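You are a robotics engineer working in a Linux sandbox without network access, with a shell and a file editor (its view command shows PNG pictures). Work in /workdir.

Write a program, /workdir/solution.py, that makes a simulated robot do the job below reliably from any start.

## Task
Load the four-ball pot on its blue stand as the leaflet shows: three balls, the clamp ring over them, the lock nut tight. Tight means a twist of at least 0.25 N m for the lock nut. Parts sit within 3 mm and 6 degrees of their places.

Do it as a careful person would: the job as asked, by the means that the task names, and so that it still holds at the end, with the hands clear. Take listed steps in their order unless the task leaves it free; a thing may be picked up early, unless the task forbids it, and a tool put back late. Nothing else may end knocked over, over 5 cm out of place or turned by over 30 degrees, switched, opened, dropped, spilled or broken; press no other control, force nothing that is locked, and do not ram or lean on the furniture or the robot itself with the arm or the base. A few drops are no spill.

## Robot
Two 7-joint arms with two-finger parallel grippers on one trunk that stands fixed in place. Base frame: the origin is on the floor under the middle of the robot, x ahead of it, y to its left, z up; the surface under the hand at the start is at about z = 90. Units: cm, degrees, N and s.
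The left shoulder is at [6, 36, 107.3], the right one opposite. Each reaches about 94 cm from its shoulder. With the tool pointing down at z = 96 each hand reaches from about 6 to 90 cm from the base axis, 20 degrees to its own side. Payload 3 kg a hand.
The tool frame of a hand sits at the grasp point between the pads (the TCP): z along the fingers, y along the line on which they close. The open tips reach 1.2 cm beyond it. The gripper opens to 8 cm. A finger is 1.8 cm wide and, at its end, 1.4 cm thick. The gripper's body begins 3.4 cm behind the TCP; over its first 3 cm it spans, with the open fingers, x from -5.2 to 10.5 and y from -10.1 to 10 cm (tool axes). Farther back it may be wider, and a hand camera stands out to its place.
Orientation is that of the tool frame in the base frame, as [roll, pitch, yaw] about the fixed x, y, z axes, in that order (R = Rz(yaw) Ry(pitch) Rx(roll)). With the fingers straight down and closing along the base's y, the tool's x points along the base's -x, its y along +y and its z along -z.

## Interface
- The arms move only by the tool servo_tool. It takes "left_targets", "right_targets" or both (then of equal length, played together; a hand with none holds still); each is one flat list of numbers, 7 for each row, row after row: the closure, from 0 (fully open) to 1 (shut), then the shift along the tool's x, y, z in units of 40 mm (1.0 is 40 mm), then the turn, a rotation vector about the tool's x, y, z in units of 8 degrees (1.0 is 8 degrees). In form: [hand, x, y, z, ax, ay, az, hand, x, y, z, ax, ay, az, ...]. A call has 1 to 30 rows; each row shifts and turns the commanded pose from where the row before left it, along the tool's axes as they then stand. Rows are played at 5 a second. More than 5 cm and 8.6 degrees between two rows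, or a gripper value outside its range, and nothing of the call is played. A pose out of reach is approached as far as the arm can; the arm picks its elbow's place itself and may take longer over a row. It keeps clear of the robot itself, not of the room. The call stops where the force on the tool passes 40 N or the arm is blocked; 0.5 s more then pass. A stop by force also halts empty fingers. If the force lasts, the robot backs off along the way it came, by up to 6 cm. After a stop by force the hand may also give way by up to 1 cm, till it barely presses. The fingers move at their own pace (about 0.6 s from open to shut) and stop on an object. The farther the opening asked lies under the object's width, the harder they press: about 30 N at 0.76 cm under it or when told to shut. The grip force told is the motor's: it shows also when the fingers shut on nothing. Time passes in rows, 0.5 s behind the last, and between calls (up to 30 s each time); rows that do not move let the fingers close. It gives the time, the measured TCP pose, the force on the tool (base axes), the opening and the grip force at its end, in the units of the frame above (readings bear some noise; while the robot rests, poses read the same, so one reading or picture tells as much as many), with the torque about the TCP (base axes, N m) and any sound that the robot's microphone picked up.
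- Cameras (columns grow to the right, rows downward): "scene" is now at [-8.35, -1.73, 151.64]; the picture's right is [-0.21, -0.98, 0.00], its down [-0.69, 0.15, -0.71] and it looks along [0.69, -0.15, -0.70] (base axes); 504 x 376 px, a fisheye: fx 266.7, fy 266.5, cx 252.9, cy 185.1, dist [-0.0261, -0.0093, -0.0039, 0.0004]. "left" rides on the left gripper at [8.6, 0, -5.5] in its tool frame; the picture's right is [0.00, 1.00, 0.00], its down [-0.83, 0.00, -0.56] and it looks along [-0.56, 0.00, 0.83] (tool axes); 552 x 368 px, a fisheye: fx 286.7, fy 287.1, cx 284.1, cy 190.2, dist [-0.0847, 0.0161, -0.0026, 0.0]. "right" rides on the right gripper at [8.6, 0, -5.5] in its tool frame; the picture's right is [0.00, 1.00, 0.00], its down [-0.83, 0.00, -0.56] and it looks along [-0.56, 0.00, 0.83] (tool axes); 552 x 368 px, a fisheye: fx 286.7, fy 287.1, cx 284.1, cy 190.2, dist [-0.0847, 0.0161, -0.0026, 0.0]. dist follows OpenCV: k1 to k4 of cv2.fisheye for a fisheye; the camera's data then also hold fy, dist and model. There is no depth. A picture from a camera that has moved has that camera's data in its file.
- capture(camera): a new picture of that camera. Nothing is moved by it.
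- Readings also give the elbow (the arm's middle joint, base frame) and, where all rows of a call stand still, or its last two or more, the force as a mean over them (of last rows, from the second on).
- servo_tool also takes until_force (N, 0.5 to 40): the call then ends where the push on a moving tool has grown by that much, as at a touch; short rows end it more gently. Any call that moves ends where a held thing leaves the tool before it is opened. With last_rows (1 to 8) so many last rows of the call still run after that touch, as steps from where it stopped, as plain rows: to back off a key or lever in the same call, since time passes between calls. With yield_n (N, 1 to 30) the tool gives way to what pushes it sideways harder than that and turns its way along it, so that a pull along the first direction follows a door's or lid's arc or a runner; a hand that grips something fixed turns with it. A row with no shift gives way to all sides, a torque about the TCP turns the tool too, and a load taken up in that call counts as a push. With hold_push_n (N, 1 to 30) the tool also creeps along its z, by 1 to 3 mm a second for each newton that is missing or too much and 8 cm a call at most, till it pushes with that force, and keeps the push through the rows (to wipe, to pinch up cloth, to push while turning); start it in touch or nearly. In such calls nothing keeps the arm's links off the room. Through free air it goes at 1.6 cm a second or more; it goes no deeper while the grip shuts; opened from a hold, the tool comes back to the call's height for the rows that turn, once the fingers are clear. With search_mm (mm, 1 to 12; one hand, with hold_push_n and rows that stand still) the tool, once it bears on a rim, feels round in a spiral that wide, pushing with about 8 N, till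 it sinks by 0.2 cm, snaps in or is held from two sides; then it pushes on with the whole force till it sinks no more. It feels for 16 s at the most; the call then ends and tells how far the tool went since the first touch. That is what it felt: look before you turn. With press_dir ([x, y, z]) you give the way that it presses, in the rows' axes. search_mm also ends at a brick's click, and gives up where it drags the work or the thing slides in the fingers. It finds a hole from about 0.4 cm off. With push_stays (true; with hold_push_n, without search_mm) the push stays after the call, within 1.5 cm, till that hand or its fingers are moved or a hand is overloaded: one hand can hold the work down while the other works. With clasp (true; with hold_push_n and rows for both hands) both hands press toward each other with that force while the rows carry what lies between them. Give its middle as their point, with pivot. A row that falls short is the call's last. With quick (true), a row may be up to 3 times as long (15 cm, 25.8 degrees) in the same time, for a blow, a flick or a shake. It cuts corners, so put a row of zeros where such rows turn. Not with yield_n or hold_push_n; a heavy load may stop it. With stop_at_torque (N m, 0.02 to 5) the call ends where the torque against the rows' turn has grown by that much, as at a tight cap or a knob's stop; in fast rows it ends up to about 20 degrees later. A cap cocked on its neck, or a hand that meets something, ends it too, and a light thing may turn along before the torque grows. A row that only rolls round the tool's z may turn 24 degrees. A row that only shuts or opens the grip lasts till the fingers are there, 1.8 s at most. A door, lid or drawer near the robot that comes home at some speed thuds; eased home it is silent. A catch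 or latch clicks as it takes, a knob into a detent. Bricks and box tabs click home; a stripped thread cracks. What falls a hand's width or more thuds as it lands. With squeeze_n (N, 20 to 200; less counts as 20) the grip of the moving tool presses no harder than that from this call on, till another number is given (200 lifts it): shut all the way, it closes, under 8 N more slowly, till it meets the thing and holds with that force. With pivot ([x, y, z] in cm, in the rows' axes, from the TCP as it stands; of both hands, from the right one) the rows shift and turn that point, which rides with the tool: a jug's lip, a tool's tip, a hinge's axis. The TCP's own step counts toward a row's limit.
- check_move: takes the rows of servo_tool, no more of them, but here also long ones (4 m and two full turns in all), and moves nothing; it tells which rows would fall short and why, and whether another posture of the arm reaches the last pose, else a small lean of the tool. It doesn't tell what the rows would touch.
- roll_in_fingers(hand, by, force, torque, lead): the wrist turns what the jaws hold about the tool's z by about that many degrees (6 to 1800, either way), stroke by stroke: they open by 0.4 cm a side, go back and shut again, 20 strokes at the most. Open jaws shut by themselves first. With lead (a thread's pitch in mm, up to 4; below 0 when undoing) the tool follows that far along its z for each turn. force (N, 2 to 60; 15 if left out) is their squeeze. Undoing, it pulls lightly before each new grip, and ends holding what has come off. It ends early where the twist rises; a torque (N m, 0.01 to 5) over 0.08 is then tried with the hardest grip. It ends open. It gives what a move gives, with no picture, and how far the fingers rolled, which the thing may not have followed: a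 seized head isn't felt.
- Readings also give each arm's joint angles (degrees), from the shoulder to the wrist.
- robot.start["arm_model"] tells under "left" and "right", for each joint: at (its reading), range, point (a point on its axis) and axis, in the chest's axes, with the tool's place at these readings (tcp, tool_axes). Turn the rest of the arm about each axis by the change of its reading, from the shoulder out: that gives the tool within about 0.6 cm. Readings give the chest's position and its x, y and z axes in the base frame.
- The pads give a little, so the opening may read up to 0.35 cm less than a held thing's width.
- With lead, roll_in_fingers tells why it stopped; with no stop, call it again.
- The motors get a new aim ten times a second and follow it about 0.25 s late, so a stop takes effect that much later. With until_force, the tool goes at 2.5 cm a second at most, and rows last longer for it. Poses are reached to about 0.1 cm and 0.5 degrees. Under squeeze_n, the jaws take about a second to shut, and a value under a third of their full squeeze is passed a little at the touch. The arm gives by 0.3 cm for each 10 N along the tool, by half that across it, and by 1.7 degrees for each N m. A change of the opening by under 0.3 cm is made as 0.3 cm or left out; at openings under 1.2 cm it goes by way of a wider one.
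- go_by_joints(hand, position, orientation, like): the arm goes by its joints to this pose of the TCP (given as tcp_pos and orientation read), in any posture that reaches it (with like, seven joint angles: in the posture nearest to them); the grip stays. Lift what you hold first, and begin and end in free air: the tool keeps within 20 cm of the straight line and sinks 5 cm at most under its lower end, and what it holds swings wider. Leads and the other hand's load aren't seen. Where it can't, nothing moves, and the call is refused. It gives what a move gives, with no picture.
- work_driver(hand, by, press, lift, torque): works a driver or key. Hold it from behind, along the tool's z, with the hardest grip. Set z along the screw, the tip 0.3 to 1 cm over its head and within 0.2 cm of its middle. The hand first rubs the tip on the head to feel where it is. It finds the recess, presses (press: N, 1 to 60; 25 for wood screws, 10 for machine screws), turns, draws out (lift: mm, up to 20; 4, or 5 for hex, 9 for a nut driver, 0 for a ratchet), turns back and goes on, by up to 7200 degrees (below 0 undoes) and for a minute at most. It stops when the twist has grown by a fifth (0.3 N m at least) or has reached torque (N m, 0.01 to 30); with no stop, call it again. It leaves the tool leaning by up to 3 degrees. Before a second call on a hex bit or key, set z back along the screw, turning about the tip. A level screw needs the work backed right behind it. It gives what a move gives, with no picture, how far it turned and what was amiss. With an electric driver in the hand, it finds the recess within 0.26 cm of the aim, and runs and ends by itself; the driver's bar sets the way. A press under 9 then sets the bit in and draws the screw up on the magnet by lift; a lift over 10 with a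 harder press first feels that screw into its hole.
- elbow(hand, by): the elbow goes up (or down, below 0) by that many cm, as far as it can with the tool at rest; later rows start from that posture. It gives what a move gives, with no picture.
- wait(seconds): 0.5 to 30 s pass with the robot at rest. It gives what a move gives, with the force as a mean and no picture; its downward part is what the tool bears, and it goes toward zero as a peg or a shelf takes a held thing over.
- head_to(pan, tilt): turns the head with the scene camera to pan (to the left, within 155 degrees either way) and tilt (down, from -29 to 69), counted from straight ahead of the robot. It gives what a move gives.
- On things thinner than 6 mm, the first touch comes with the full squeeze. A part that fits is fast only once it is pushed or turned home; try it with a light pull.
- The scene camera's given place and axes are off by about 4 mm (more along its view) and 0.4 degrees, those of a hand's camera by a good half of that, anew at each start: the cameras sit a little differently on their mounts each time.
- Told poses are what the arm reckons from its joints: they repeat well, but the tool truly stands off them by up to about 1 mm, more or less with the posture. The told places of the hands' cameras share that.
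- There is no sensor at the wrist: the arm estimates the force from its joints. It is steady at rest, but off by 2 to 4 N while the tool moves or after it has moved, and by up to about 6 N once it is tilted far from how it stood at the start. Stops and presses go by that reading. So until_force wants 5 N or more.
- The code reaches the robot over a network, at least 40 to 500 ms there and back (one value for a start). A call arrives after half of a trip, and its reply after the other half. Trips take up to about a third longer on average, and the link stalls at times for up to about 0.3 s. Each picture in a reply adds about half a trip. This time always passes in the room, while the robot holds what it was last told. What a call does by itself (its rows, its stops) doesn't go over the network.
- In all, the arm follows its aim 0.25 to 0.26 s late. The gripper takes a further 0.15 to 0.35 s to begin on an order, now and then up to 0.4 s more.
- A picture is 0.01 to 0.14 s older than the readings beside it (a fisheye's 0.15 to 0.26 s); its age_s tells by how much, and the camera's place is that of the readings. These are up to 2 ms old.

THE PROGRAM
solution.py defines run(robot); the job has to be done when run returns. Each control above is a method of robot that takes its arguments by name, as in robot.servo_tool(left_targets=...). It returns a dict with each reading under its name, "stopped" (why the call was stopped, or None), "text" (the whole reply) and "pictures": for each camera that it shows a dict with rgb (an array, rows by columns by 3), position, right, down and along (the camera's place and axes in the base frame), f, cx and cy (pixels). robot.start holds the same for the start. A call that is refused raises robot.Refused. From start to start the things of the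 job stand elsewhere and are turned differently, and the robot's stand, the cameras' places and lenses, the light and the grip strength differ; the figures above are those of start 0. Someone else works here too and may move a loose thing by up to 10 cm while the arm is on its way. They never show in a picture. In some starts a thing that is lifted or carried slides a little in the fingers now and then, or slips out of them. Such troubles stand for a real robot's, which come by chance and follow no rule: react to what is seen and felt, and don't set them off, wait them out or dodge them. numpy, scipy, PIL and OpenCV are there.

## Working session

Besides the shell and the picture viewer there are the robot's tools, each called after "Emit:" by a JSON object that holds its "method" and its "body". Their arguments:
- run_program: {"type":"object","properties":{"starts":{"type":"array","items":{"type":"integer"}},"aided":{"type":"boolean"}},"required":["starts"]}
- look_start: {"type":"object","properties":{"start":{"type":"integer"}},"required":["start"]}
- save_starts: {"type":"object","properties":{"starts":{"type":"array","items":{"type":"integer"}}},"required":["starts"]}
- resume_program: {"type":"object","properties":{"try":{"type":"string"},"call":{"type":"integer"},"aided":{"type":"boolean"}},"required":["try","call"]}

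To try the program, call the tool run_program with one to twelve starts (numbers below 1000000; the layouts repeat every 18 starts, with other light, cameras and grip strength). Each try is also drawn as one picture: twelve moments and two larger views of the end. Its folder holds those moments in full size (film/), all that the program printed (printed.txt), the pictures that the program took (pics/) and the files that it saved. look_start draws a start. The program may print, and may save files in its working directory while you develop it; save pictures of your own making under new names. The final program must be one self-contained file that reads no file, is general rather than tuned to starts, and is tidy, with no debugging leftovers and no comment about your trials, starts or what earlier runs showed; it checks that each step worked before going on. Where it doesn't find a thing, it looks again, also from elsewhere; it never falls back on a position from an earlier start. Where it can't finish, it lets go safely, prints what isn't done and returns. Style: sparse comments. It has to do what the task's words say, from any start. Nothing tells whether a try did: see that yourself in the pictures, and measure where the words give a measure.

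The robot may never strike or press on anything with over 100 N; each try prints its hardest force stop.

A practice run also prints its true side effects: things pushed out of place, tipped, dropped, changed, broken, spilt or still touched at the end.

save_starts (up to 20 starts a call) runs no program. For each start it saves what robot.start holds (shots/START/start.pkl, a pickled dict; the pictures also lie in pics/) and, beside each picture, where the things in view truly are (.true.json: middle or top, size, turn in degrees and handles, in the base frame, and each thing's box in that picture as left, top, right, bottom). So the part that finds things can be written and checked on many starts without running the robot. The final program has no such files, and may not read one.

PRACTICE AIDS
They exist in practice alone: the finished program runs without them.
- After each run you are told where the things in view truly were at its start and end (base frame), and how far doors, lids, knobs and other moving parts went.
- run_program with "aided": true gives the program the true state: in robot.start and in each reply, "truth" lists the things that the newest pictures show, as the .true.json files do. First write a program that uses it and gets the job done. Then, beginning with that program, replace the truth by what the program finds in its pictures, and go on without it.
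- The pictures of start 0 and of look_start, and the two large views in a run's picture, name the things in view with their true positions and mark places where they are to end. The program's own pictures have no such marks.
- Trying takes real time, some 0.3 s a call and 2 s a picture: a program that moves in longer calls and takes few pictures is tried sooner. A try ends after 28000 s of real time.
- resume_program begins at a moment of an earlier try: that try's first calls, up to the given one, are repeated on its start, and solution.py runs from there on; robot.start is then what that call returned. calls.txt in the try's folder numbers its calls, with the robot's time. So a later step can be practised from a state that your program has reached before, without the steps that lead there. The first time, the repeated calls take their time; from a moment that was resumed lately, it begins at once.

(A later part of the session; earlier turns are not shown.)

```bash
cd /workdir && sed -n 420,900p solution.py
```

```text
        """Over 0 where the end at this height shows the rim of the mouth, under 0 where it is plain."""
        rims = self.to_base([circle(self.mouth + d, z, count=32)[:, 0] for d in (-0.15, 0.15)])
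        steps = [np.minimum(np.ptp(sample(view.shade, view.project(rims)), axis=0), 0.1).mean() for view in views
                 if unit(self.to_own(view.place) - z * UP)[2] * (1 if z else -1) > 0.3]
        return np.mean(steps) - 0.04 if steps else 0.0


class Ring(Tube):
    name, width, hold = 'clamp ring', 3.6, 2.0
    approach, slack = 1.9, 0.45
    colour, contrast, bore, mouth = 'black', ('grey', -1), 1.0, 1.45
    discs = ((0, 0, 0, 1.8, 2.1),)


class Nut(Tube):
    name, width, hold = 'lock nut', 5.6, 1.6
    approach, slack = 1.9, 0.85
    colour, contrast, bore, mouth = 'brass', ('gold', 1), 1.19, 2.3
    discs = ((0, 0, 0, 2.8, 2.1),)


class Ball(Thing):
    name, width, height = 'ball', 2 * BALL, 2 * BALL
    discs = ((0, 0, 0, BALL, 2 * BALL),)


# ---------------------------------------------------------------- measuring

def edge_pixels(thing, view, edge):
    """Where edge points show in a picture, and their outward normals there."""
    uv, ahead, out = view.project(thing.to_base(edge[:, 0] + 0.01 * np.array([0 * edge[:, 0], edge[:, 1], edge[:, 2]])))
    normal = unit(ahead - uv)[:, ::-1] * [1, -1]
    return uv, normal * np.sign(np.sum(normal * (out - uv), 1))[:, None]


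def edge_marks(thing, view, reach):
    """Seeks each edge point of a thing along its normal. Rows: own point, normal, pixel found, strength."""
    offsets = np.arange(-reach - 1.0, reach + 1.01, 0.5)
    marks = [np.zeros((0, 8))]
    for edge, channel, sign in thing.edges(thing.to_own(view.place)):
        if not len(edge):
            continue
        uv, normal = edge_pixels(thing, view, edge)
        track = uv[:, None] + offsets[:, None] * normal[:, None]
        along = normal[:, None, ::-1] * [1, -1]
        values = sum(sample(getattr(view, channel), track + k * along) for k in (-1, 0, 1)) / 3
        fall = values[:, :-2] - values[:, 2:]
        fall = fall * sign if sign else abs(fall)
        best = 1 + np.argmax(fall[:, 1:-1] * np.exp(-0.5 * (offsets[2:-2] / reach) ** 2), 1)
        a, b, c = (fall[np.arange(len(uv)), best + k] for k in (-1, 0, 1))
        shift = offsets[1 + best] + 0.5 * np.clip(0.5 * (c - a) / np.maximum(2 * b - a - c, 1e-4), -1, 1)
        strength = np.clip((b - 0.008) / 0.03, 0, 1)
        rows = np.column_stack([edge[:, 0], normal, uv + shift[:, None] * normal, strength])
        marks.append(rows[view.sees(track).all(1)])
    return np.concatenate(marks)


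def fit(thing, views, reaches=(4, 2, 2), moves=None, mounts=()):
    """Moves a thing, and the given camera mounts, till its edges lie on those in the pictures.

    moves: the changes of the thing's state that may be mixed, one a row, each of a likely size.
    """
    moves = thing.moves if moves is None else moves
    first, first_mounts = thing.state.copy(), np.array(mounts)

    def misses(change):
        thing.state[:] = first + change[:len(moves)] @ moves
        for mount, old, values in zip(mounts, first_mounts, change[len(moves):].reshape(-1, 6)):
            mount[:] = old + 0.35 * values
        return np.concatenate([np.sum((view.project(thing.to_base(m[:, :3])) - m[:, 5:7]) * m[:, 3:5], 1)
                               for view, m in zip(views, marks)])

    thing.support, change = 0.0, np.zeros(len(moves) + 6 * len(mounts))
    for reach in reaches:
        marks = [edge_marks(thing, view, reach) for view in views]
        strength = np.concatenate([np.zeros((0, 8))] + marks)[:, 7]
        if len(strength) < 12:
            return thing
        change = least_squares(lambda c: np.concatenate([misses(c) * strength, c]), change,
                               loss='cauchy', f_scale=reach / 4, max_nfev=12).x
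        miss = misses(change)
    thing.support = float(np.mean(strength * np.exp(-0.5 * (miss / 0.8) ** 2)))
    return thing


def jump_to_edges(thing, views, shifts=((0, 0, 0),), turns=(0,), pixels=1.0):
    """Makes that shift or turn of a thing after which the pictures show most of its edges; returns how many."""
    changes = np.array([(*shift, turn) for shift in shifts for turn in turns], float)
    axes = rot([*thing.state[4:], 0.0]) @ rot((thing.yaw + changes[:, 3:]) * UP)
    score = -0.2 * abs(changes[:, 3])
    for view in views:
        for edge, channel, sign in thing.edges(thing.to_own(view.place)):
            if len(edge):
                normal = pixels * edge_pixels(thing, view, edge)[1]
                uv = view.project(edge[:, 0] @ axes.transpose(0, 2, 1) + thing.p + changes[:, None, :3])
                image = getattr(view, channel)
                fall = np.tanh((sample(image, uv - normal) - sample(image, uv + normal)) / (0.08 * pixels))
                score += np.sum((fall * sign if sign else abs(fall)) * view.sees(uv), 1)
    thing.state[:4] += changes[np.argmax(score)]
    return score.max()


def measure(thing, views, span=1.0):
    """Finds a thing's exact place from one that is right within the span."""
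    free = thing.moves.any(0)
    jump_to_edges(thing, views, box((-span, -span, 0), (span, span, 0), (21, 21, 1)) * free[:3])
    if free[3]:
        jump_to_edges(thing, views, turns=np.linspace(-12, 12, 49))
    return fit(thing, views, (3, 2, 2))


def find_lie(guess, views):
    """Finds how a part lies, at whatever tilt, from a place that is right within about 1 cm."""
    trials = [guess.tilted(tilt) for tilt in guess.tilts]
    shifts = box((-0.9, -0.9, -1.2), (0.9, 0.9, 1.2), (7, 7, 9))
    scores = [jump_to_edges(trial, views, shifts, pixels=3.0) for trial in trials]
    fits = [fit(trials[i], views, (8, 4, 3, 2), MOVES) for i in np.argsort(scores)[-8:]]
    best = max(fits, key=lambda trial: trial.support)
    if isinstance(best, Tube) and best.mouth_seen(views, best.height) > best.mouth_seen(views, 0.0):
        return fit(best.tilted(unit(best.state[4:]) * (best.tilt - 180.0)), views, (3, 2), MOVES)
    return best


# ---------------------------------------------------------------- finding

class Patch:
    """A square grid over part of the bench."""

    def __init__(self, lo, hi, step):
        self.lo, self.step = np.array(lo[:2], float), step
        self.xy = np.stack(np.meshgrid(*(np.arange(a, b, step) for a, b in zip(lo[:2], hi[:2])), indexing='ij'), -1)

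    def level(self, z):
        return np.dstack([self.xy, np.broadcast_to(z, self.xy.shape[:2])])

    def merge(self, views, images, z, part=0.4):
        """Images as they would lie at height z: a quantile over the views that see each cell."""
        points, layers = self.level(z), [np.full(self.xy.shape[:2], np.nan)]
        for view, image in zip(views, images):
            uv, ray = view.project(points), view.place - points
            near = view.sees(uv) & (np.hypot(ray[..., 0], ray[..., 1]) < 2.0 * ray[..., 2])
            layers.append(np.where(near, sample(image.astype(np.float32), uv), np.nan))
        layers = np.sort(layers, 0)
        index = (np.maximum(np.isfinite(layers).sum(0) - 1, 0) * part).astype(int)
        return np.nan_to_num(np.take_along_axis(layers, index[None], 0)[0]).astype(np.float32)

    def ring_mean(self, image, inner, outer):
        cells = int(outer / self.step)
        r = np.hypot(*np.mgrid[-cells:cells + 1, -cells:cells + 1]) * self.step
        kernel = (r >= inner) & (r <= outer)
        return cv2.filter2D(image, -1, kernel / kernel.sum())

    def peaks(self, score, distance, count):
        score = score.copy()
        for _ in range(count):
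            cell = np.unravel_index(np.argmax(score), score.shape)
            yield cell, score[cell]
            score[np.linalg.norm(self.xy - self.xy[cell], axis=-1) < distance] = -9


BENCH = Patch((32, -62), (100, 62), 0.25)


def closest(views, point, count):
    seeing = [view for view in views if view.sees(view.project(point))]
    return sorted(seeing, key=lambda view: np.linalg.norm(view.place - point))[:count]


def spots(kind, views, patch, others=(), floors=(0.0,)):
    """The places where the colours look most like a kind of thing that stands at one of these heights."""
    half = round((26.0 if kind is Leaflet else 14.5 if kind.slabs else 4.5) / patch.step) * patch.step
    around = Patch((-half, -half), (half + patch.step / 2,) * 2, patch.step).level(0.0)
    untaken = np.all([other.beside(patch.level(TABLE)) > 0.3 for other in others], 0)
    layers = [[patch.merge(views, [view.cues[name] for view in views], TABLE + floor + z) * untaken
               for name, z, _, _ in kind((0, 0, 0)).patterns(around)] for floor in floors]
    score, ways = np.zeros(patch.xy.shape[:2]), np.zeros(patch.xy.shape)
    for yaw in kind.yaws:
        kernels = [high / high.sum() - low / low.sum() for _, _, high, low in kind((0, 0, 0), yaw).patterns(around)]
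        for floor, cues in zip(floors, layers):
            value = np.mean([cv2.filter2D(cue, -1, kernel, borderType=cv2.BORDER_CONSTANT)
                             for cue, kernel in zip(cues, kernels)], 0)
            ways[value > score] = TABLE + floor, yaw
            score = np.maximum(score, value)
    return [kind(at(patch.xy[cell], ways[cell][0]), ways[cell][1], likeness=value)
            for cell, value in patch.peaks(score, 3.0, 6) if value > 0.12]


def candidates(kind, views, patch, others=()):
    """The likeliest places of a kind of thing on the bench, each fitted to its edges, the best first."""
    found = spots(kind, views, patch, others)
    found = [measure(thing, closest(views, thing.p + UP, 4))
             for thing in found if thing.likeness > 0.6 * found[0].likeness]
    return sorted(found, key=lambda thing: -thing.likeness * min(thing.support, 0.55))


def find_balls(views, patch, things, count=6):
    """Balls on the bench or on a flat thing, the likeliest first."""
    hulls = [hull for thing in things for hull in thing.hulls()]
    shown = [view.uncovered(hulls) & view.valid for view in views]
    speckle = [np.where(s, view.texture(s)[1], np.nan) for view, s in zip(views, shown)]
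    decks = [thing for thing in things if thing.deck]
    bare = np.all([thing.beside(patch.level(TABLE)) > 0.7 for thing in things], 0)
    vivid = patch.merge(views, [np.where(s, view.vivid, np.nan) for view, s in zip(views, shown)], TABLE + 0.5, 0.25)
    best, floor = np.zeros((2, *patch.xy.shape[:2]))
    for deck in [None] + decks:
        z = TABLE + (deck.deck if deck else 0.0)
        centres = patch.level(z + BALL)
        room = np.all([thing.gap(centres) > 0.35 for thing in things], 0)
        if deck:
            room &= deck.gap(patch.level(z - 0.1)) < 0.05
        if room.any():
            cue = patch.merge(views, speckle, z + BALL + 0.15, 0.35)
            score = (patch.ring_mean(cue, 0, 0.45) - 1.5 * patch.ring_mean(cue, 1.1, 1.8)) * room
            floor[score > best] = z
            best = np.maximum(best, score)
    best -= 4 * patch.ring_mean(vivid * bare, 0, 1.8)
    return [Ball(at(patch.xy[cell], floor[cell]), likeness=value)
            for cell, value in patch.peaks(best, 1.1, count) if value > 0.15]


def balls_in(pot, views):
    """The places of the balls on the pot's floor, where each shows as a bright spot with a dark rim."""
    patch = Patch(pot.p - 1.3, pot.p + 1.31, 0.07)
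    centres = patch.level(pot.p[2] + WELL + BALL)[:, :, None]
    score = 0.0
    for view in views:
        across = unit(np.cross(view.place - pot.p, [1.0, 0.3, 0.0]))
        rays = circle(1.0, 0.0, count=16)[:, 0, :2] @ [across, unit(np.cross(view.place - pot.p, across))]
        shades = [sample(view.shade, view.project(centres + 0.06 * k * rays)) for k in range(2, 12)]
        score += ndimage.maximum_filter((np.max(shades[:6], 0) - np.min(shades[6:], 0)).min(-1), 3) / len(views)
    score *= np.linalg.norm(patch.xy - pot.p[:2], axis=-1) < 1.05
    return [patch.xy[cell] for cell, value in patch.peaks(score, 1.05, 3) if value > 0.04]


class Clutter:
    """Whatever else stands on the bench, taken as low or tall blocks."""

    def __init__(self, views, patch, things):
        hulls = [hull for thing in things for hull in thing.hulls()]
        busy = [np.where(view.uncovered(hulls, 4), view.cues['busy'], np.nan) for view in views]
        mask = np.all([thing.beside(patch.level(TABLE)) > 1.5 for thing in things], 0)
        self.patch, self.blocks = patch, []
        for z, top in ((0.7, 3.0), (4.5, 9.0)):
            mask = ndimage.binary_dilation(mask, iterations=4) if self.blocks else mask
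            mask &= patch.merge(views, busy, TABLE + z, 0.2) > 0.4
            mask = ndimage.binary_opening(ndimage.binary_closing(mask, iterations=2), iterations=3)
            distance = ndimage.distance_transform_edt(~mask) * patch.step if mask.any() else 99.0 + mask
            self.blocks.append((distance - 0.5, TABLE + top))

    def gap(self, points, floor=0.0):
        cell = np.clip((points[..., :2] - self.patch.lo) / self.patch.step, 0, np.array(self.patch.xy.shape[:2]) - 1)
        i, j = np.moveaxis(cell.astype(int), -1, 0)
        return np.min([np.maximum(distance[i, j], points[..., 2] - top) for distance, top in self.blocks], 0)


# ---------------------------------------------------------------- arms

class Pose:
    """A tool pose. At yaw 0 the camera is on the robot's side; `lean` tips the tool about level axes."""

    def __init__(self, p, yaw, lean=(0.0, 0.0)):
        self.p, self.yaw, self.lean = np.array(p, float), float(yaw), np.array(lean, float)
        self.R = rot([*self.lean, 0.0]) @ spin(self.yaw) @ FLIP

    def moved(self, shift):
        return Pose(self.p + shift, self.yaw, self.lean)

    def at_height(self, z):
        return Pose(at(self.p, z), self.yaw, self.lean)

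    def toward(self, other, part):
        return Pose(self.p + (other.p - self.p) * part, self.yaw + (other.yaw - self.yaw) * part,
                    self.lean + (other.lean - self.lean) * part)


def lean_toward(direction, angle):
    """The lean that points the fingers `angle` degrees toward a level direction."""
    return heading(direction - 90.0) * angle


def pose_of(p, R, near_yaw):
    axis = np.cross(-UP, R[:, 2])
    lean = unit(axis) * np.degrees(np.arctan2(np.linalg.norm(axis), -R[2, 2]))
    yaw = bearing(-(rot(-lean) @ R)[:, 0])
    return Pose(p, near_yaw + wrap(yaw - near_yaw), lean[:2])


def angle_between(a, b):
    return abs(a.yaw - b.yaw) + np.linalg.norm(a.lean - b.lean)


def between(start, goal, step, turn=7.0):
    count = int(np.ceil(max(np.linalg.norm(goal.p - start.p) / step, angle_between(start, goal) / turn, 1)))
    return [start.toward(goal, i / count) for i in range(1, count + 1)]


def tip_points(opening):
    pad = box((-0.9, 0.0, TIP), (0.9, 1.4, TIP), (5, 5, 1)) + [0.0, opening / 2, 0.0]
    pad = np.concatenate([pad, pad[::2] - [0.0, 0.0, 0.9]])
    return np.concatenate([pad, pad * [1, -1, 1]])


def body_points(opening):
    """The outline of the hand behind its pads: fingers, palm, the box on its back, camera and wrist."""
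    fingers = np.concatenate([box((-1.1, 0.3, -0.6), (1.1, 1.6, -0.6), (3, 3, 1)),
                              box((-1.1, 1.2, -2.0), (1.1, 2.7, -2.0), (3, 3, 1))]) + [0.0, opening / 2, 0.0]
    camera = [box((x, -2.2, z), (x, 2.2, z), (1, 4, 1))
              for x, z in ((7.4, -6.3), (8.6, -5.5), (9.8, -4.8), (11.3, -7.0))]
    return np.concatenate([fingers, fingers * [1, -1, 1], *camera,
                           box((-2.3, -10.2, -3.4), (2.3, 10.2, -3.4), (4, 15, 1)),
                           box((-5.4, -2.0, -4.5), (-3.4, 2.0, -4.5), (2, 4, 1)),
                           box((-3.4, -10.6, -9.0), (3.4, 10.6, -9.0), (2, 7, 1)),
                           box((-5.0, -9.5, -13.0), (5.0, 9.5, -21.0), (2, 3, 2))])


class Grip:
    """How a thing lies in the hand. A ball has no tilt that matters."""

    def __init__(self, thing, pose, width=None):
        self.thing, self.origin, self.width = thing, pose, width
        self.lift = BALL * UP * isinstance(thing, Ball)
        self.offset = (thing.p + self.lift - pose.p) @ pose.R
        self.turn = pose.R.T @ thing.R

    def follow(self, pose):
        """Puts the thing where it is while the tool has this pose."""
        self.thing.state[:3] = pose.p + pose.R @ self.offset - self.lift
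        if not self.lift.any():
            held = pose_of(pose.p, pose.R @ self.turn @ FLIP, self.thing.yaw)
            self.thing.state[3:] = held.yaw, *held.lean
        return self.thing

    def pose_for(self, foot, yaw, most=180.0):
        """The tool's pose at this yaw that stands the thing on a spot, as upright as a lean of `most` allows."""
        if self.lift.any():
            return Pose(foot + self.lift - spin(yaw) @ FLIP @ self.offset, yaw)
        upright = pose_of(foot, self.turn.T, 0.0)
        lean = (spin(yaw - upright.yaw) @ at(upright.lean, 0.0))[:2]
        pose = Pose(foot, yaw, unit(lean) * min(np.linalg.norm(lean), most))
        return pose.moved(-at(pose.R @ self.offset, (self.points() @ pose.R[2]).min()))

    def yaws_for(self, thing_yaw):
        return wrap(pose_of((0, 0, 0), self.turn.T, 0.0).yaw + thing_yaw) + np.array([-360.0, 0.0, 360.0])

    def points(self):
        if self.lift.any():
            return self.offset + [[0.0, 0.0, BALL]]
        return self.offset + self.thing.outer_points() @ self.turn.T


class Arm:
    def __init__(self, robot, name):
        self.robot, self.name = robot, name
        self.side = 1 if name == 'left' else -1
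        self.shoulder = np.array(robot.start['chest position']) + robot.start['arm_model'][name]['point'][0]
        self.home = Pose([38.0, 44.0 * self.side, 118.0], 0.0)
        self.mount = np.zeros(6)
        self.closure, self.grip = 0.0, None
        self.read(robot.start)

    def read(self, reply):
        p = np.array(reply[self.name + '_tcp_pos'])
        R = Rotation.from_euler('xyz', reply[self.name + '_orientation'], degrees=True).as_matrix()
        self.pose = pose_of(p, R, bearing(p - self.shoulder) + self.side * reply[self.name + '_joint angles'][6])
        self.opening = reply[self.name + '_opening']
        if self.grip:
            self.grip.follow(self.pose)
        return reply

    def capture(self):
        picture = self.robot.capture(camera=self.name)['pictures'][self.name]
        return View(picture, self.mount, (self.pose.p, self.pose.R), self.opening)

    def strain(self, pose):
        """How near a pose lies to the limits of the arm's reach and wrist; over 1 is beyond them."""
        flange = pose.p - 21.0 * pose.R[:, 2] - self.shoulder
        outward = unit(flange - pose.R[:, 2] * (flange @ pose.R[:, 2]))
        length = np.linalg.norm(flange - 8.8 * outward)
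        twist = self.side * (pose.yaw - bearing(flange))
        return max((length - 62.0) / 8.3, (38.0 - length) / 8.0, (abs(twist + 42.0) - 90.0) / 57.0)

    def mid_roll(self, point):
        """The upright pose at a point from which the wrist can roll equally far either way."""
        return Pose(point, bearing(point - self.shoulder) - 42.0 * self.side)

    def play(self, rows, **options):
        flat = [float(v) for row in rows for v in row]
        return self.robot.servo_tool(**{self.name + '_targets': flat}, **options)

    def follow(self, path, **options):
        """Passes through poses, one a row; returns why the robot stopped short, if it did."""
        for first in range(0, len(path), 30):
            part = [self.pose] + path[first:first + 30]
            if np.linalg.norm(part[1].p - part[0].p) > 4.9 or angle_between(*part[:2]) > 8.5:
                return 'the arm fell short'
            rows = [[self.closure, *(a.R.T @ (b.p - a.p) / 4.0),
                     *(Rotation.from_matrix(a.R.T @ b.R).as_rotvec(degrees=True) / 8.0)]
                    for a, b in zip(part, part[1:])]
            stopped = self.read(self.play(rows, **options))['stopped']
            if stopped:
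                return stopped
        return None

    def move(self, goal, step=3.0, **options):
        return self.follow(between(self.pose, goal, step), **options)

    def open_to(self, width, **options):
        self.closure = float(np.clip(1 - width / 8.0, 0, 1))
        self.read(self.play([[self.closure, 0, 0, 0, 0, 0, 0]] * 2, **options))

    def screw(self, angle, **options):
        lead = 10 * LEAD * np.sign(angle)
        return self.read(self.robot.roll_in_fingers(hand=self.name, by=angle, lead=float(lead), **options))

    def try_twist(self):
        """Grips hard and turns clockwise in small steps; returns the greatest twist that was borne."""
        self.open_to(0.0, squeeze_n=200)
        still = [[1, 0, 0, 0, 0, 0, 0]] * 3
        free, twist = self.play(still)[self.name + '_moment'][2], 0.0
        for _ in range(24):
            reply = self.read(self.play([[1, 0, 0, 0, 0, 0, 0.15]] + still))
            twist = max(twist, reply[self.name + '_moment'][2] - free)
            if twist > TWIST:
                break
        return twist

    def swing_home(self):
        posture = [float(angle) for angle in self.robot.start[self.name + '_joint angles']]
        self.read(self.robot.go_by_joints(hand=self.name, position=self.home.p.tolist(),
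                                          orientation=[180.0, 0.0, 180.0], like=posture))


# ---------------------------------------------------------------- planning

def clearance(points, obstacles, floor=0.0):
    """The least gap of each group of points (last axis but one) from the obstacles."""
    gaps = [np.full(points.shape[:-2], 9.0)] + [thing.gap(points, floor).min(-1) for thing in obstacles]
    return np.min(gaps, 0)


def spread(poses, points):
    return np.array([pose.p + points @ pose.R.T for pose in poses])


def strain_cost(arm, pose):
    strain = max(arm.strain(pose), arm.strain(pose.moved(HOVER * UP)))
    return np.inf if strain > 0.95 else 6.0 * max(strain - 0.3, 0.0) ** 2


def room_cost(poses, openings, obstacles, floor):
    """What it costs that the hand has little room at each pose; infinite where it has none."""
    tips = spread(poses, np.concatenate([tip_points(w) for w in openings]))
    low, tips = tips[..., 2].min(1) < floor + 0.1, clearance(tips, obstacles, floor)
    body = spread(poses, body_points(max(openings)))
    body = np.minimum(clearance(body, obstacles), body[..., 2].min(1) - TABLE)
    cost = 14.0 * np.maximum(0.55 - tips, 0) ** 1.5 + 2.0 * np.maximum(1.3 - body, 0) ** 2
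    return np.where(low | (tips < 0.02) | (body < 0.4), np.inf, cost)


def grasp_styles(thing):
    """(cost, opening, the thing's offset across the pads, the TCP's reach past the point to be held)."""
    if isinstance(thing, Ball):
        return [(a + b + c, opening, offset, depth - TIP) for (opening, a), (offset, b), (depth, c) in product(
            ((3.0, 0.0), (2.3, 0.7), (1.9, 1.6)), ((0.0, 0.0), (-0.4, 1.0), (0.4, 1.0)),
            ((0.5, 0.0), (0.35, 0.8), (0.2, 2.0), (0.0, 4.0)))]
    return [(a + b, thing.width + spare, 0.0, -up) for (spare, a), (up, b) in product(
        ((2.2, 0.0), (1.4, 0.5), (0.8, 1.5)), ((0.0, 0.0), (0.35, 0.8), (0.8, 3.0)))]


def approaches(thing, first_yaw):
    """Tool poses that bring the jaws square to a thing, at the point by which it is held."""
    if isinstance(thing, Ball):
        point, step = thing.middle, 15.0
    else:
        point, step = thing.to_base((thing.hold if thing.tilt < 135 else thing.height - thing.hold) * UP), 7.5
    pitches = (0, 8, -8, 16, -16, 24, -24, 32) if thing.tilt < TOPPLED else range(-48, 49, 8)
    for yaw, pitch in product(wrap(first_yaw) + np.arange(-420, 421, step), pitches):
        pose = Pose(point, yaw, lean_toward(yaw, pitch))
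        if 0 < thing.tilt < TOPPLED:
            pose = pose_of(point, rot([*thing.state[4:], 0.0]) @ pose.R, yaw)
        if thing.tilt < TOPPLED or abs(pose.R[:, 1] @ thing.R[:, 2]) < 0.1:
```

```bash
cd /workdir && sed -n 900,1200p solution.py
```

```text
        if thing.tilt < TOPPLED or abs(pose.R[:, 1] @ thing.R[:, 2]) < 0.1:
            yield pose


def grasps(arm, thing, obstacles, liked_yaw=None):
    """Yields (cost, pose, opening) for the ways in which an arm can take a thing, the best first."""
    outward, axis = bearing(thing.p - arm.shoulder), thing.R[:, 2]
    obstacles = [o for o in obstacles if not isinstance(o, Thing) or o.beside(thing.p) < 18]
    options = []
    for pose in approaches(thing, thing.yaw if isinstance(thing, Pot) else liked_yaw or 0.0):
        slant = np.degrees(np.arccos(np.clip(-pose.R[:, 2] @ axis, -1, 1)))
        cost = strain_cost(arm, pose.moved(0.5 * UP)) + slant * (0.08 if isinstance(thing, Ball) else 0.4)
        cost += abs(pose.yaw - outward) / 200 if liked_yaw is None else min(abs(pose.yaw - liked_yaw) / 30, 1.0)
        if isinstance(thing, Pot):
            askew = abs(abs(wrap(thing.yaw - pose.yaw)) - 90)
            cost += np.inf if askew > 23 else askew / 15
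        if np.isfinite(cost):
            eye = pose.p + pose.R @ CAMERA + HOVER * UP
            cost += 3.0 * (clearance(np.linspace(pose.p, eye, 40)[1:20], obstacles) < 0.15)
            options += [(cost + extra, pose, *style) for extra, *style in grasp_styles(thing)]
    options.sort(key=lambda option: option[0])
    ready = []
    for first in range(0, len(options), 200):
        batch = options[first:first + 200]
        while ready and ready[0][0] <= batch[0][0]:
            yield ready.pop(0)
        for opening in {option[2] for option in batch}:
            costs, poses = zip(*((cost, pose.moved(pose.R @ [-offset, 0.0, reach]))
                                 for cost, pose, width, offset, reach in batch if width == opening))
            costs = costs + room_cost(poses, (opening, thing.width), obstacles, thing.lowest())
            free = (thing.gap(spread(poses, tip_points(opening))).min(1) > 0.2) & np.isfinite(costs)
            ready += [(costs[i], poses[i], opening) for i in np.flatnonzero(free)]
        ready.sort(key=lambda option: option[0])
    yield from ready


def placing(arm, grip, foot, thing_yaw, obstacles, liked_yaw):
    """(cost, pose) of the best way to stand a held thing on a spot and let go of it."""
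    yaws = liked_yaw + np.arange(-240, 241, 15) if thing_yaw is None else grip.yaws_for(thing_yaw)
    leans = (180,) if grip.lift.any() or grip.turn[2, 2] < -0.9 else (48, 40, 32, 24)
    poses = [grip.pose_for(foot, yaw, most) for most in leans for yaw in yaws]
    outward = bearing(foot - arm.shoulder)
    costs = np.array([strain_cost(arm, pose) + abs(pose.yaw - liked_yaw) / 200 + abs(pose.yaw - outward) / 300
                      for pose in poses])
    costs += room_cost(poses, (grip.thing.width + RELEASE,), obstacles, TABLE - 0.2)
    lean = np.array([np.linalg.norm(pose.lean) for pose in poses])
    best = np.argmin(costs - 0.3 * lean)
    return costs[best], poses[best]


def route(start, goal, points, obstacles, floor, margin, step):
    """Poses from start to goal that keep the points clear of everything, and no higher than needed."""
    way = [start] + between(start, goal.at_height(start.p[2]), step)
    cloud = spread([pose.at_height(0.0) for pose in way], points)
    heights = np.maximum(floor - cloud[..., 2].min(1), min(start.p[2], goal.p[2]))
    for _ in range(100):
        low = clearance(cloud + heights[:, None, None] * UP, obstacles) < margin
        if not low.any():
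            break
        heights[low] += 0.3
    heights = ndimage.maximum_filter1d(heights, 3)
    heights[[0, -1]] = np.maximum(heights[[0, -1]], (start.p[2], goal.p[2]))
    index = np.arange(len(way))
    heights = np.max(heights[:, None] - 0.6 * step * abs(index[:, None] - index), 0)
    way = [pose.at_height(z) for pose, z in zip(way, heights)]
    path = between(start, way[0], step) + way[1:] + between(way[-1], goal, step)
    return [b for a, b in zip([start] + path, path) if np.linalg.norm(a.p - b.p) + angle_between(a, b) > 1e-6] or [goal]


# ---------------------------------------------------------------- the job

class Job:
    def __init__(self, robot):
        self.troubles = (Mishap, robot.Refused, ValueError)
        self.arms = [Arm(robot, 'left'), Arm(robot, 'right')]
        self.things, self.last_seen, self.fitted, self.doubted = {}, {}, set(), set()
        self.balls, self.not_balls, self.loaded = [], [], []
        self.views, self.clutter = [], None
        self.carried, self.rolled, self.tight = 0, 0.0, False

    def obstacles(self, but=None):
        return [o for o in (*self.things.values(), *self.balls, self.clutter) if o is not None and o is not but]

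    # -- moving

    def travel(self, arm, goal):
        for other in self.arms:
            if other is not arm and apart(other.pose.p, other.home.p) > 1:
                self.go(other, other.home)
        self.go(arm, goal)

    def go(self, arm, goal):
        """Moves above the height of all loose parts, since they may have been shifted."""
        points = np.concatenate([tip_points(arm.opening), body_points(arm.opening)])
        if arm.grip:
            load = arm.grip.thing
            floor = TABLE + (2.8 if isinstance(load, Pot) or Pot in self.fitted else 4.3)
            points = np.concatenate([points, arm.grip.points()])
            path = route(arm.pose, goal, points, self.obstacles(load), floor, 0.8, 1.2)
        else:
            path = route(arm.pose, goal, points, self.obstacles(), TABLE + 4.3, 1.0, 3.0)
        self.check(arm, arm.follow(path))
        if np.linalg.norm(arm.pose.p - goal.p) > 0.6:
            raise Mishap(f'the {arm.name} hand fell short of its goal')

    def check(self, arm, stopped=None):
        if arm.grip and abs(arm.opening - arm.grip.width) > 0.3:
            thing = arm.grip.thing
            arm.open_to(0.0)
            if arm.opening > 0.5:
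                arm.grip.width = arm.opening
                raise Mishap(f'the {thing.name} has turned in the fingers')
            arm.grip = None
            raise Mishap(f'the {thing.name} has slipped out of the fingers')
        if stopped:
            raise Mishap(f'the {arm.name} arm stopped: {stopped}')

    def descend(self, arm, pose, step=0.3):
        """Lowers the hand to a pose or till it touches; returns the height that is left."""
        arm.move(pose, step, until_force=6.0)
        self.check(arm)
        return arm.pose.p[2] - pose.p[2]

    def nearest_arm(self, point):
        return min(self.arms, key=lambda arm: apart(point, arm.shoulder))

    def within_reach(self, arm, pose):
        back = -at(unit((pose.p - arm.shoulder)[:2]), 0.0)
        for _ in range(30):
            if arm.strain(pose) < 0.9 and clearance(spread([pose], body_points(8.0)), self.obstacles())[0] > 1.5:
                break
            pose = pose.moved(0.5 * back)
        return pose

    # -- looking

    def look_from(self, arm, pose):
        self.travel(arm, pose)
        return arm.capture()

    def look_over(self, arm, point):
        """Three pictures between which only the wrist rolls."""
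        arm.open_to(8.0)
        outward = bearing(point - arm.shoulder) - 20 * arm.side
        poses = [Pose(point, outward + turn * arm.side) for turn in (65, 0, -65)]
        place = max((self.within_reach(arm, pose).p for pose in poses), key=lambda p: apart(p, point))
        return [self.look_from(arm, Pose(place, pose.yaw)) for pose in poses]

    def survey(self, thorough):
        stops = [(42, 28, 110, 0), (62, 28, 110, 0), (62, 6, 110, 0), (42, 6, 110, 0)]
        if thorough:
            stops += [(48, 12, 103, -80), (66, 12, 103, -80), (72, 20, 103, 0), (66, 42, 105, 40), (44, 44, 105, 40)]
        views = []
        for arm in self.arms:
            arm.open_to(8.0)
            views += [self.look_from(arm, self.within_reach(arm, Pose((x, y * arm.side, z), yaw * arm.side)))
                      for x, y, z, yaw in stops]
        if Stand not in self.things:
            views += self.calibrate(views)
        self.views = views
        loose = [kind for kind in (Nut, Rest, Ring, Pot) if kind not in self.fitted]
        self.last_seen.update({kind: self.things.pop(kind) for kind in loose if kind in self.things})
        for kind in loose:
            self.find(kind, views)
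        self.survey_balls()

    def survey_balls(self):
        """Keeps as many as are still needed: the likeliest, and of those the nearer to the stand."""
        stand = self.things[Stand]
        found = find_balls(self.views, BENCH, list(self.things.values()), 14)
        found.sort(key=lambda ball: -ball.likeness / max(apart(ball.p, stand.p) / 30, 1.0) ** 3)
        found = [ball for ball in found if all(apart(ball.p, place) > 1.0 for place in self.not_balls)]
        self.balls = found[:3 - len(self.loaded)]
        self.clutter = Clutter(self.views, BENCH, [*self.things.values(), *self.balls])
        if len(self.not_balls) > 3:
            self.not_balls = []

    def seek(self, kind):
        """Looks closely at the likeliest places of a part that may have fallen, and finds how it lies."""
        known = [place[kind] for place in (self.things, self.last_seen) if kind in place]
        fixed = [thing for other, thing in self.things.items() if other is Leaflet]
        guesses = spots(kind, self.views, BENCH, fixed, range(5))
        guesses.sort(key=lambda guess: 0.01 * apart(guess.p, (known or [self.things[Stand]])[-1].p) - guess.likeness)
        best, visited = kind((0, 0, 0)), []
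        for guess in known[:kind in self.things] + guesses[:3] + known:
            if best.support > 0.45 or any(apart(guess.middle, place) < 2.5 for place in visited):
                continue
            visited.append(guess.middle)
            place = at(guess.middle, TABLE + 12.0)
            views = self.look_over(self.nearest_arm(place), place)
            half = 15.0 if kind is Pot else 6.0
            for near in spots(kind, views, Patch(place - half, place + half, 0.25), (), np.arange(0, 5.1, 0.6))[:1]:
                best = max(best, find_lie(near, views), key=lambda thing: thing.support)
        if best.support < 0.33:
            raise Mishap(f"the {kind.name} isn't found")
        if best.tilt < 5 and abs(best.p[2] - TABLE) < 0.5:
            best.state[[2, 4, 5]] = TABLE, 0.0, 0.0
        self.things[kind] = best
        self.clutter = Clutter(self.views, BENCH, [*self.things.values(), *self.balls])
        return best

    def find(self, kind, views, patch=BENCH):
        found = candidates(kind, views, patch, list(self.things.values()))
        if found and found[0].support > 0.33:
            self.things[kind] = found[0]

    def calibrate(self, views):
        """Finds the stand and the leaflet, and calibrates both hand cameras on the stand."""
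        mounts = [arm.mount for arm in self.arms]
        for stand in candidates(Stand, views, BENCH):
            fit(stand, closest(views, stand.p, 6), (8, 4, 3, 2), mounts=mounts)
            if stand.support > 0.45:
                break
            for mount in mounts:
                mount[:] = 0.0
        else:
            raise Mishap("the stand isn't found")
        self.find(Leaflet, views, Patch((stand.p[0] - 5, -60), (110, 60), 0.25))
        close = [view for arm in self.arms[::-1] for view in self.look_over(arm, at(stand.p, TABLE + 10.5))]
        self.things[Stand] = fit(stand, close + closest(views, stand.p, 6), (10, 6, 3, 2, 2), mounts=mounts)
        return close

    def confirm(self, thing, views):
        """Measures a loose thing from close by."""
        if isinstance(thing, Ball):
            near = find_balls(views, Patch(thing.p - 3.5, thing.p + 3.5, 0.08), list(self.things.values()), 3)
            near = [ball for ball in near if ball.likeness > 0.5 and apart(ball.p, thing.p) < 1.5]
            if not near:
                self.not_balls.append(thing.p.copy())
                raise Mishap('no ball lies where one was seen')
            thing.state[:] = min(near, key=lambda ball: apart(ball.p, thing.p)).state
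        elif measure(thing, views).support < 0.38:
            raise Mishap(f'the {thing.name} is no longer where it was seen')
        return thing

    def look_at_seat(self, arm, offset=12.0 * UP):
        """The stand as this arm sees it in its present posture, and the pictures, calibrated afresh."""
        stand, mount = self.things[Stand], arm.mount.copy()
        views = self.look_over(arm, stand.p + offset)
        for view in views:
            view.mount = mount
        return fit(Stand(stand.p, stand.yaw), views, (6, 3, 2), mounts=[mount]), views

    def inspect(self, arm, kind, height=0.0):
        """Checks that a part stands level at its height over the seat; returns it as seen, and the pictures."""
        for offset in ((0.0, 0.0, 12.0), (-3.0, 3.0 * arm.side, 13.5)):
            seat, views = self.look_at_seat(arm, offset)
            foot = seat.p + (PLATE + height) * UP
            seen = self.things[kind] = fit(measure(kind(foot, seat.yaw), views, 0.4), views, (3, 2, 2), MOVES)
            if seen.support > 0.36 and apart(seen.p, foot) < 0.3 and abs(seen.p[2] - foot[2]) < 0.33 and seen.tilt < 5:
                self.things[kind] = fit(kind(at(seen.p, foot[2]), seen.yaw), views)
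                return seen, views
        self.fitted.discard(kind)
        raise Mishap(f"the {kind.name} doesn't sit in its place")

    # -- handling

    def plan(self, thing, arms, foot=None, yaw=None, liked_yaw=None, extra=()):
        """(cost, arm, pose, opening) of the best grasp, with which the thing can also be put on `foot`."""
        obstacles, plans = self.obstacles(thing) + list(extra), [(np.inf, None, None, None)]
        for arm in arms:
            best = np.inf
            for cost, pose, opening in islice(grasps(arm, thing, obstacles, liked_yaw), 150):
                if cost > best - 0.5:
                    break
                if foot is not None:
                    cost += placing(arm, Grip(thing, pose), foot + thing.approach * UP, yaw, obstacles, pose.yaw)[0]
                best = min(best, cost)
                plans.append((cost, arm, pose, opening))
        return min(plans, key=lambda plan: plan[0])

    def arm_for(self, thing, foot, yaw=None):
        """The arm that is to take a thing to its place. If neither can well do it, the thing is moved first."""
        cost, arm, _, _ = self.plan(thing, self.arms, foot, yaw)
        if cost > 4.0 and cost > self.plan(thing, self.arms)[0] + 3.5:
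            self.set_aside(thing)
            cost, arm, _, _ = self.plan(thing, self.arms, foot, yaw)
        if arm is None:
            raise Mishap(f"the {thing.name} can't be taken where it lies")
        return arm

    def take(self, thing, arms, foot=None, yaw=None):
        ball = isinstance(thing, Ball)
        _, arm, pose, opening = self.plan(thing, arms, foot, yaw)
        for _ in range(4):
            if arm is None:
                raise Mishap(f"the {thing.name} can't be taken where it lies")
            arm.open_to(8.0)
            views = [self.look_from(arm, self.within_reach(arm, pose.moved(2 * HOVER * UP))),
                     self.look_from(arm, pose.moved(HOVER * UP))]
            self.confirm(thing, views)
            _, arm, pose, opening = self.plan(thing, [arm], foot, yaw, pose.yaw)
            if arm and angle_between(pose, arm.pose) < 35 and apart(pose.p, arm.pose.p) < 1.5:
                break
        else:
            raise Mishap(f'no grasp for the {thing.name} holds good')
        arm.open_to(opening)
        self.check(arm, arm.move(pose.moved(HOVER * UP)) or arm.move(pose.moved(2.4 * UP), 1.0))
        if not ball and apart(thing.p.copy(), self.confirm(thing, [arm.capture()]).p) > 0.5:
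            raise Mishap(f'the {thing.name} has just moved')
        if self.descend(arm, pose) > (0.45 if ball else 0.3):
```

```bash
cd /workdir && sed -n 1200,1460p solution.py
```

```text
        if self.descend(arm, pose) > (0.45 if ball else 0.3):
            raise Mishap(f'a finger met something on the way to the {thing.name}')
        arm.open_to(0.0, squeeze_n=20 if ball else 200)
        if abs(arm.opening - thing.width + 0.1) > 0.3:
            arm.open_to(opening)
            raise Mishap(f"the fingers haven't closed on the {thing.name}")
        if not ball:
            measure(thing, [arm.capture()], 0.8)
        jaws = arm.pose.R[:, 1]
        thing.state[:3] -= jaws * ((thing.middle - arm.pose.p) @ jaws)
        arm.grip = Grip(thing, arm.pose, arm.opening)
        return arm

    def let_go(self, arm):
        arm.grip = None
        arm.open_to(arm.opening + RELEASE)
        self.check(arm, arm.move(arm.pose.moved(4.0 * UP), 1.0))

    def carry(self, arm, foot, yaw, above):
        """Brings the held thing over a spot; returns the pose that stands it there."""
        thing = arm.grip.thing
        cost, pose = placing(arm, arm.grip, foot, yaw, self.obstacles(thing), arm.pose.yaw)
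        if not np.isfinite(cost):
            raise Mishap(f"the {thing.name} can't be put down as it is held")
        self.travel(arm, pose.moved(above * UP))
        return pose

    def set_aside(self, thing):
        self.put_down(self.take(thing, self.arms))

    def free_spot(self, arm):
        """The pose that stands the held thing on a free spot which both arms reach, or else where it was."""
        thing, stand = arm.grip.thing, self.things[Stand]
        obstacles = self.obstacles(thing)
        places = box((max(stand.p[0] - 22, 44), -24, TABLE), (66, 24, TABLE), (10, 25, 1))
        costs = [0.04 * apart(place, thing.p) + 0.7 * max(8.0 - free, 0.0) +
                 sum(min(strain_cost(a, Pose(place + 2 * UP, 0.0)), 9.0) for a in self.arms)
                 for place, free in zip(places, clearance(places[:, None], obstacles))]
        for place in places[np.argsort(costs)[:100]]:
            cost, pose = placing(arm, arm.grip, place, None, obstacles, arm.pose.yaw)
            if cost < 4.0 and clearance(spread([pose], arm.grip.points()), obstacles)[0] > 2.0:
                return pose
        return arm.grip.origin

    def put_down(self, arm):
        thing, pose = arm.grip.thing, self.free_spot(arm)
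        self.travel(arm, pose.moved(3.0 * UP))
        self.descend(arm, pose.moved(-0.6 * UP))
        self.let_go(arm)
        thing.state[2] += TABLE - thing.lowest()

    def insert(self, arm, foot, yaw, lowest=TABLE):
        """Lowers the held part into its place, and lets go of it once it is down. The TCP stays over `lowest`.

        A part that has slid in the fingers is down early, by no more than its `slack`.
        """
        thing = arm.grip.thing
        over = self.carry(arm, foot + thing.approach * UP, yaw, 0.0)
        down = max(over.p[2] - thing.approach, lowest)
        for hop in HOPS:
            pose = over.moved(spin(over.yaw) @ at(hop, 0.0))
            self.check(arm, arm.move(pose))
            left = self.descend(arm, pose.at_height(down - 0.4), 0.15) - 0.4
            if left < -0.3:
                raise Mishap(f'nothing bears the {thing.name} in its place')
            if left < thing.slack:
                self.let_go(arm)
                self.fitted.add(type(thing))
                return
            self.check(arm, arm.move(pose, 1.0))
        raise Mishap(f"the {thing.name} doesn't go into its place")

    # -- the steps

    def part(self, kind):
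        """A part that stands on the bench. One that lies otherwise is first stood there, a quarter turn at a time."""
        for _ in range(4):
            thing = self.seek(kind) if kind in self.doubted or kind not in self.things else self.things[kind]
            if thing.tilt < 5 and abs(thing.p[2] - TABLE) < 0.5:
                self.doubted.discard(kind)
                return thing
            self.set_aside(thing)
        raise Mishap(f"the {kind.name} doesn't stand up")

    def clear_stand(self):
        """Moves those balls that the pot would cover or shut in."""
        stand = self.things[Stand]
        seated = Pot(stand.p + PLATE * UP, stand.yaw)
        for ball in sorted(self.balls, key=lambda ball: self.plan(ball, self.arms)[0]):
            later = np.inf if seated.beside(ball.p) < 1.2 else self.plan(ball, self.arms, extra=[seated])[0]
            if later > 4.0 and later > self.plan(ball, self.arms)[0] + 1.5:
                self.set_aside(ball)

    def seat_pot(self):
        pot, stand = self.part(Pot), self.things[Stand]
        self.clear_stand()
        arm = self.arm_for(pot, stand.p + PLATE * UP, stand.yaw)
        seat, _ = self.look_at_seat(arm)
        foot = seat.p + PLATE * UP
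        self.insert(self.take(pot, [arm], foot, seat.yaw), foot, seat.yaw)
        self.inspect(arm, Pot)

    def count_balls(self, arm):
        pot, views = self.inspect(arm, Pot)
        self.loaded = [place - pot.p[:2] for place in balls_in(pot, views)[:self.carried]]
        return len(self.loaded)

    def drop_point(self):
        """A free place by the wall of the pot's well that leaves room for the other balls."""
        pot, places = self.things[Pot], circle(0.75, RIM + 0.1, count=36)[:, 0]
        best = max(places, key=lambda p: min([apart(p, ball) for ball in self.loaded], default=-p[0]))
        if len(self.loaded) == 1:
            best = best @ spin(50.0)
        return pot.p + best

    def level_balls(self, arm):
        """Turns the shut fingers over the pot's mouth, which rolls off a ball that rests on another."""
        pot = self.things[Pot]
        pose = arm.mid_roll(pot.p + (RIM + TIP + 0.15) * UP)
        arm.open_to(0.0)
        self.travel(arm, Pose(pose.p + 2.0 * UP, pose.yaw - 90))
        self.descend(arm, Pose(pose.p, pose.yaw - 90))
        arm.move(Pose(pose.p, pose.yaw + 90), until_force=12.0)
        arm.move(arm.pose.moved(4.0 * UP), 1.0)

    def load_ball(self):
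        cost, ball = min(((self.plan(ball, self.arms)[0], ball) for ball in self.balls),
                         key=lambda option: option[0], default=(np.inf, None))
        if not np.isfinite(cost):
            self.not_balls += [ball.p for ball in self.balls]
            raise Mishap('no ball is found that can be taken')
        before, foot = len(self.loaded), self.drop_point()
        arm = self.take(ball, [self.arm_for(ball, foot)], foot)
        self.carried += 1
        self.descend(arm, self.carry(arm, foot, None, 1.2).at_height(self.things[Pot].p[2] + RIM + TIP + 0.2))
        self.let_go(arm)
        self.balls.remove(ball)
        if self.count_balls(arm) <= before:
            self.level_balls(arm)
            if self.count_balls(arm) <= before:
                raise Mishap("the ball isn't seen in the pot")

    def fit_ring(self):
        ring = self.part(Ring)
        arm = self.arm_for(ring, self.things[Pot].p + RING_HOME * UP)
        if self.count_balls(arm) < 3:
            raise Mishap('a ball is missing from the pot')
        pot = self.things[Pot]
        foot = pot.p + RING_HOME * UP
        self.insert(self.take(ring, [arm], foot), foot, None, pot.p[2] + RIM + TIP)

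    def set_nut(self):
        nut = self.part(Nut)
        arm = self.arm_for(nut, self.things[Pot].p + RIM * UP)
        _, views = self.inspect(arm, Ring, RING_HOME)
        foot = measure(self.things[Pot], views, 0.4).p + RIM * UP
        self.insert(self.take(nut, [arm], foot), foot, None)

    def nut_height(self):
        return max(RIM - LEAD * self.rolled / 360, NUT_HOME)

    def reach_nut(self, arm):
        pose = arm.mid_roll(self.things[Nut].p + 1.7 * UP)
        arm.open_to(8.0)
        self.travel(arm, pose.moved(3.0 * UP))
        if self.descend(arm, pose) > 0.3:
            raise Mishap('a finger met something on the way to the lock nut')

    def tighten(self):
        arm = self.nearest_arm(self.things[Pot].p)
        self.inspect(arm, Nut, self.nut_height())
        self.reach_nut(arm)
        for _ in range(3):
            reply = arm.screw(720, force=15, torque=TWIST)
            self.rolled += max(reply['fingers rolled'], 1.0)
            if reply['stopped']:
                break
        twist = arm.try_twist()
        self.let_go(arm)
        if twist < LEAST_TWIST:
            raise Mishap(f'the lock nut bears only {twist:.2f} N m')
        if self.nut_height() > NUT_HOME + 0.2:
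            self.fitted.discard(Nut)
            raise Mishap('the lock nut has bound before it is down')
        self.inspect(arm, Nut, NUT_HOME)
        self.tight = True
        print(f'The lock nut bears {twist:.2f} N m.')

    def unscrew(self):
        """Takes hold of a nut that has gone on badly, and turns it off its thread."""
        pot = self.things[Pot]
        arm = self.nearest_arm(pot.p)
        nut = self.things[Nut] = Nut(pot.p + self.nut_height() * UP)
        self.reach_nut(arm)
        arm.open_to(0.0)
        grip = Grip(nut, arm.pose, arm.opening)
        if abs(arm.opening - nut.width) > 0.4:
            self.let_go(arm)
        elif any('come off' in (arm.screw(-720, force=40)['stopped'] or '') for _ in range(3)):
            arm.grip = grip
        else:
            self.let_go(arm)
            raise Mishap("the lock nut doesn't come off")
        self.rolled = 0.0

    def steps_left(self):
        steps = ((self.seat_pot, 'seating the pot', Pot in self.fitted),
                 (self.load_ball, 'loading the balls', len(self.loaded) == 3),
                 (self.fit_ring, 'fitting the clamp ring', Ring in self.fitted),
                 (self.set_nut, 'setting the lock nut on', Nut in self.fitted),
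                 (self.tighten, 'tightening the lock nut', self.tight))
        return [(step, name) for step, name, done in steps if not done]

    def free_hands(self):
        for arm in sorted(self.arms, key=lambda arm: arm.pose.p[2]):
            if arm.grip:
                self.put_down(arm)
            try:
                self.go(arm, arm.home)
            except Mishap:
                arm.move(arm.pose.at_height(arm.home.p[2]))
                arm.swing_home()

    def look_again(self, attempt):
        """Empties the hands and takes stock of everything, from more places after repeated mishaps."""
        if self.rolled and Nut not in self.fitted:
            self.unscrew()
        self.free_hands()
        if self.carried and len(self.loaded) < 3 and Pot in self.fitted:
            self.count_balls(self.arms[attempt % 2])
        self.survey(thorough=attempt > 1)

    def leave(self):
        for _ in range(2):
            with suppress(*self.troubles):
                return self.free_hands()
            for arm in self.arms:
                if arm.grip:
                    with suppress(*self.troubles):
                        self.descend(arm, arm.pose.at_height(TABLE + TIP + 0.3))
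                        self.let_go(arm)

    def work(self):
        mishaps, in_a_row, known = 0, 0, False
        while self.steps_left() and mishaps < 24 and in_a_row < 6:
            try:
                if not known:
                    self.look_again(in_a_row)
                    known = True
                self.steps_left()[0][0]()
                in_a_row = 0
            except self.troubles as mishap:
                print(f'While {self.steps_left()[0][1]}: {mishap}.')
                mishaps, in_a_row, known, self.doubted = mishaps + 1, in_a_row + 1, False, {Pot, Ring, Nut}
        self.leave()
        print('Not done: ' + ', '.join(name for _, name in self.steps_left()) if self.steps_left() else 'Done.')


def run(robot):
    Job(robot).work()
```

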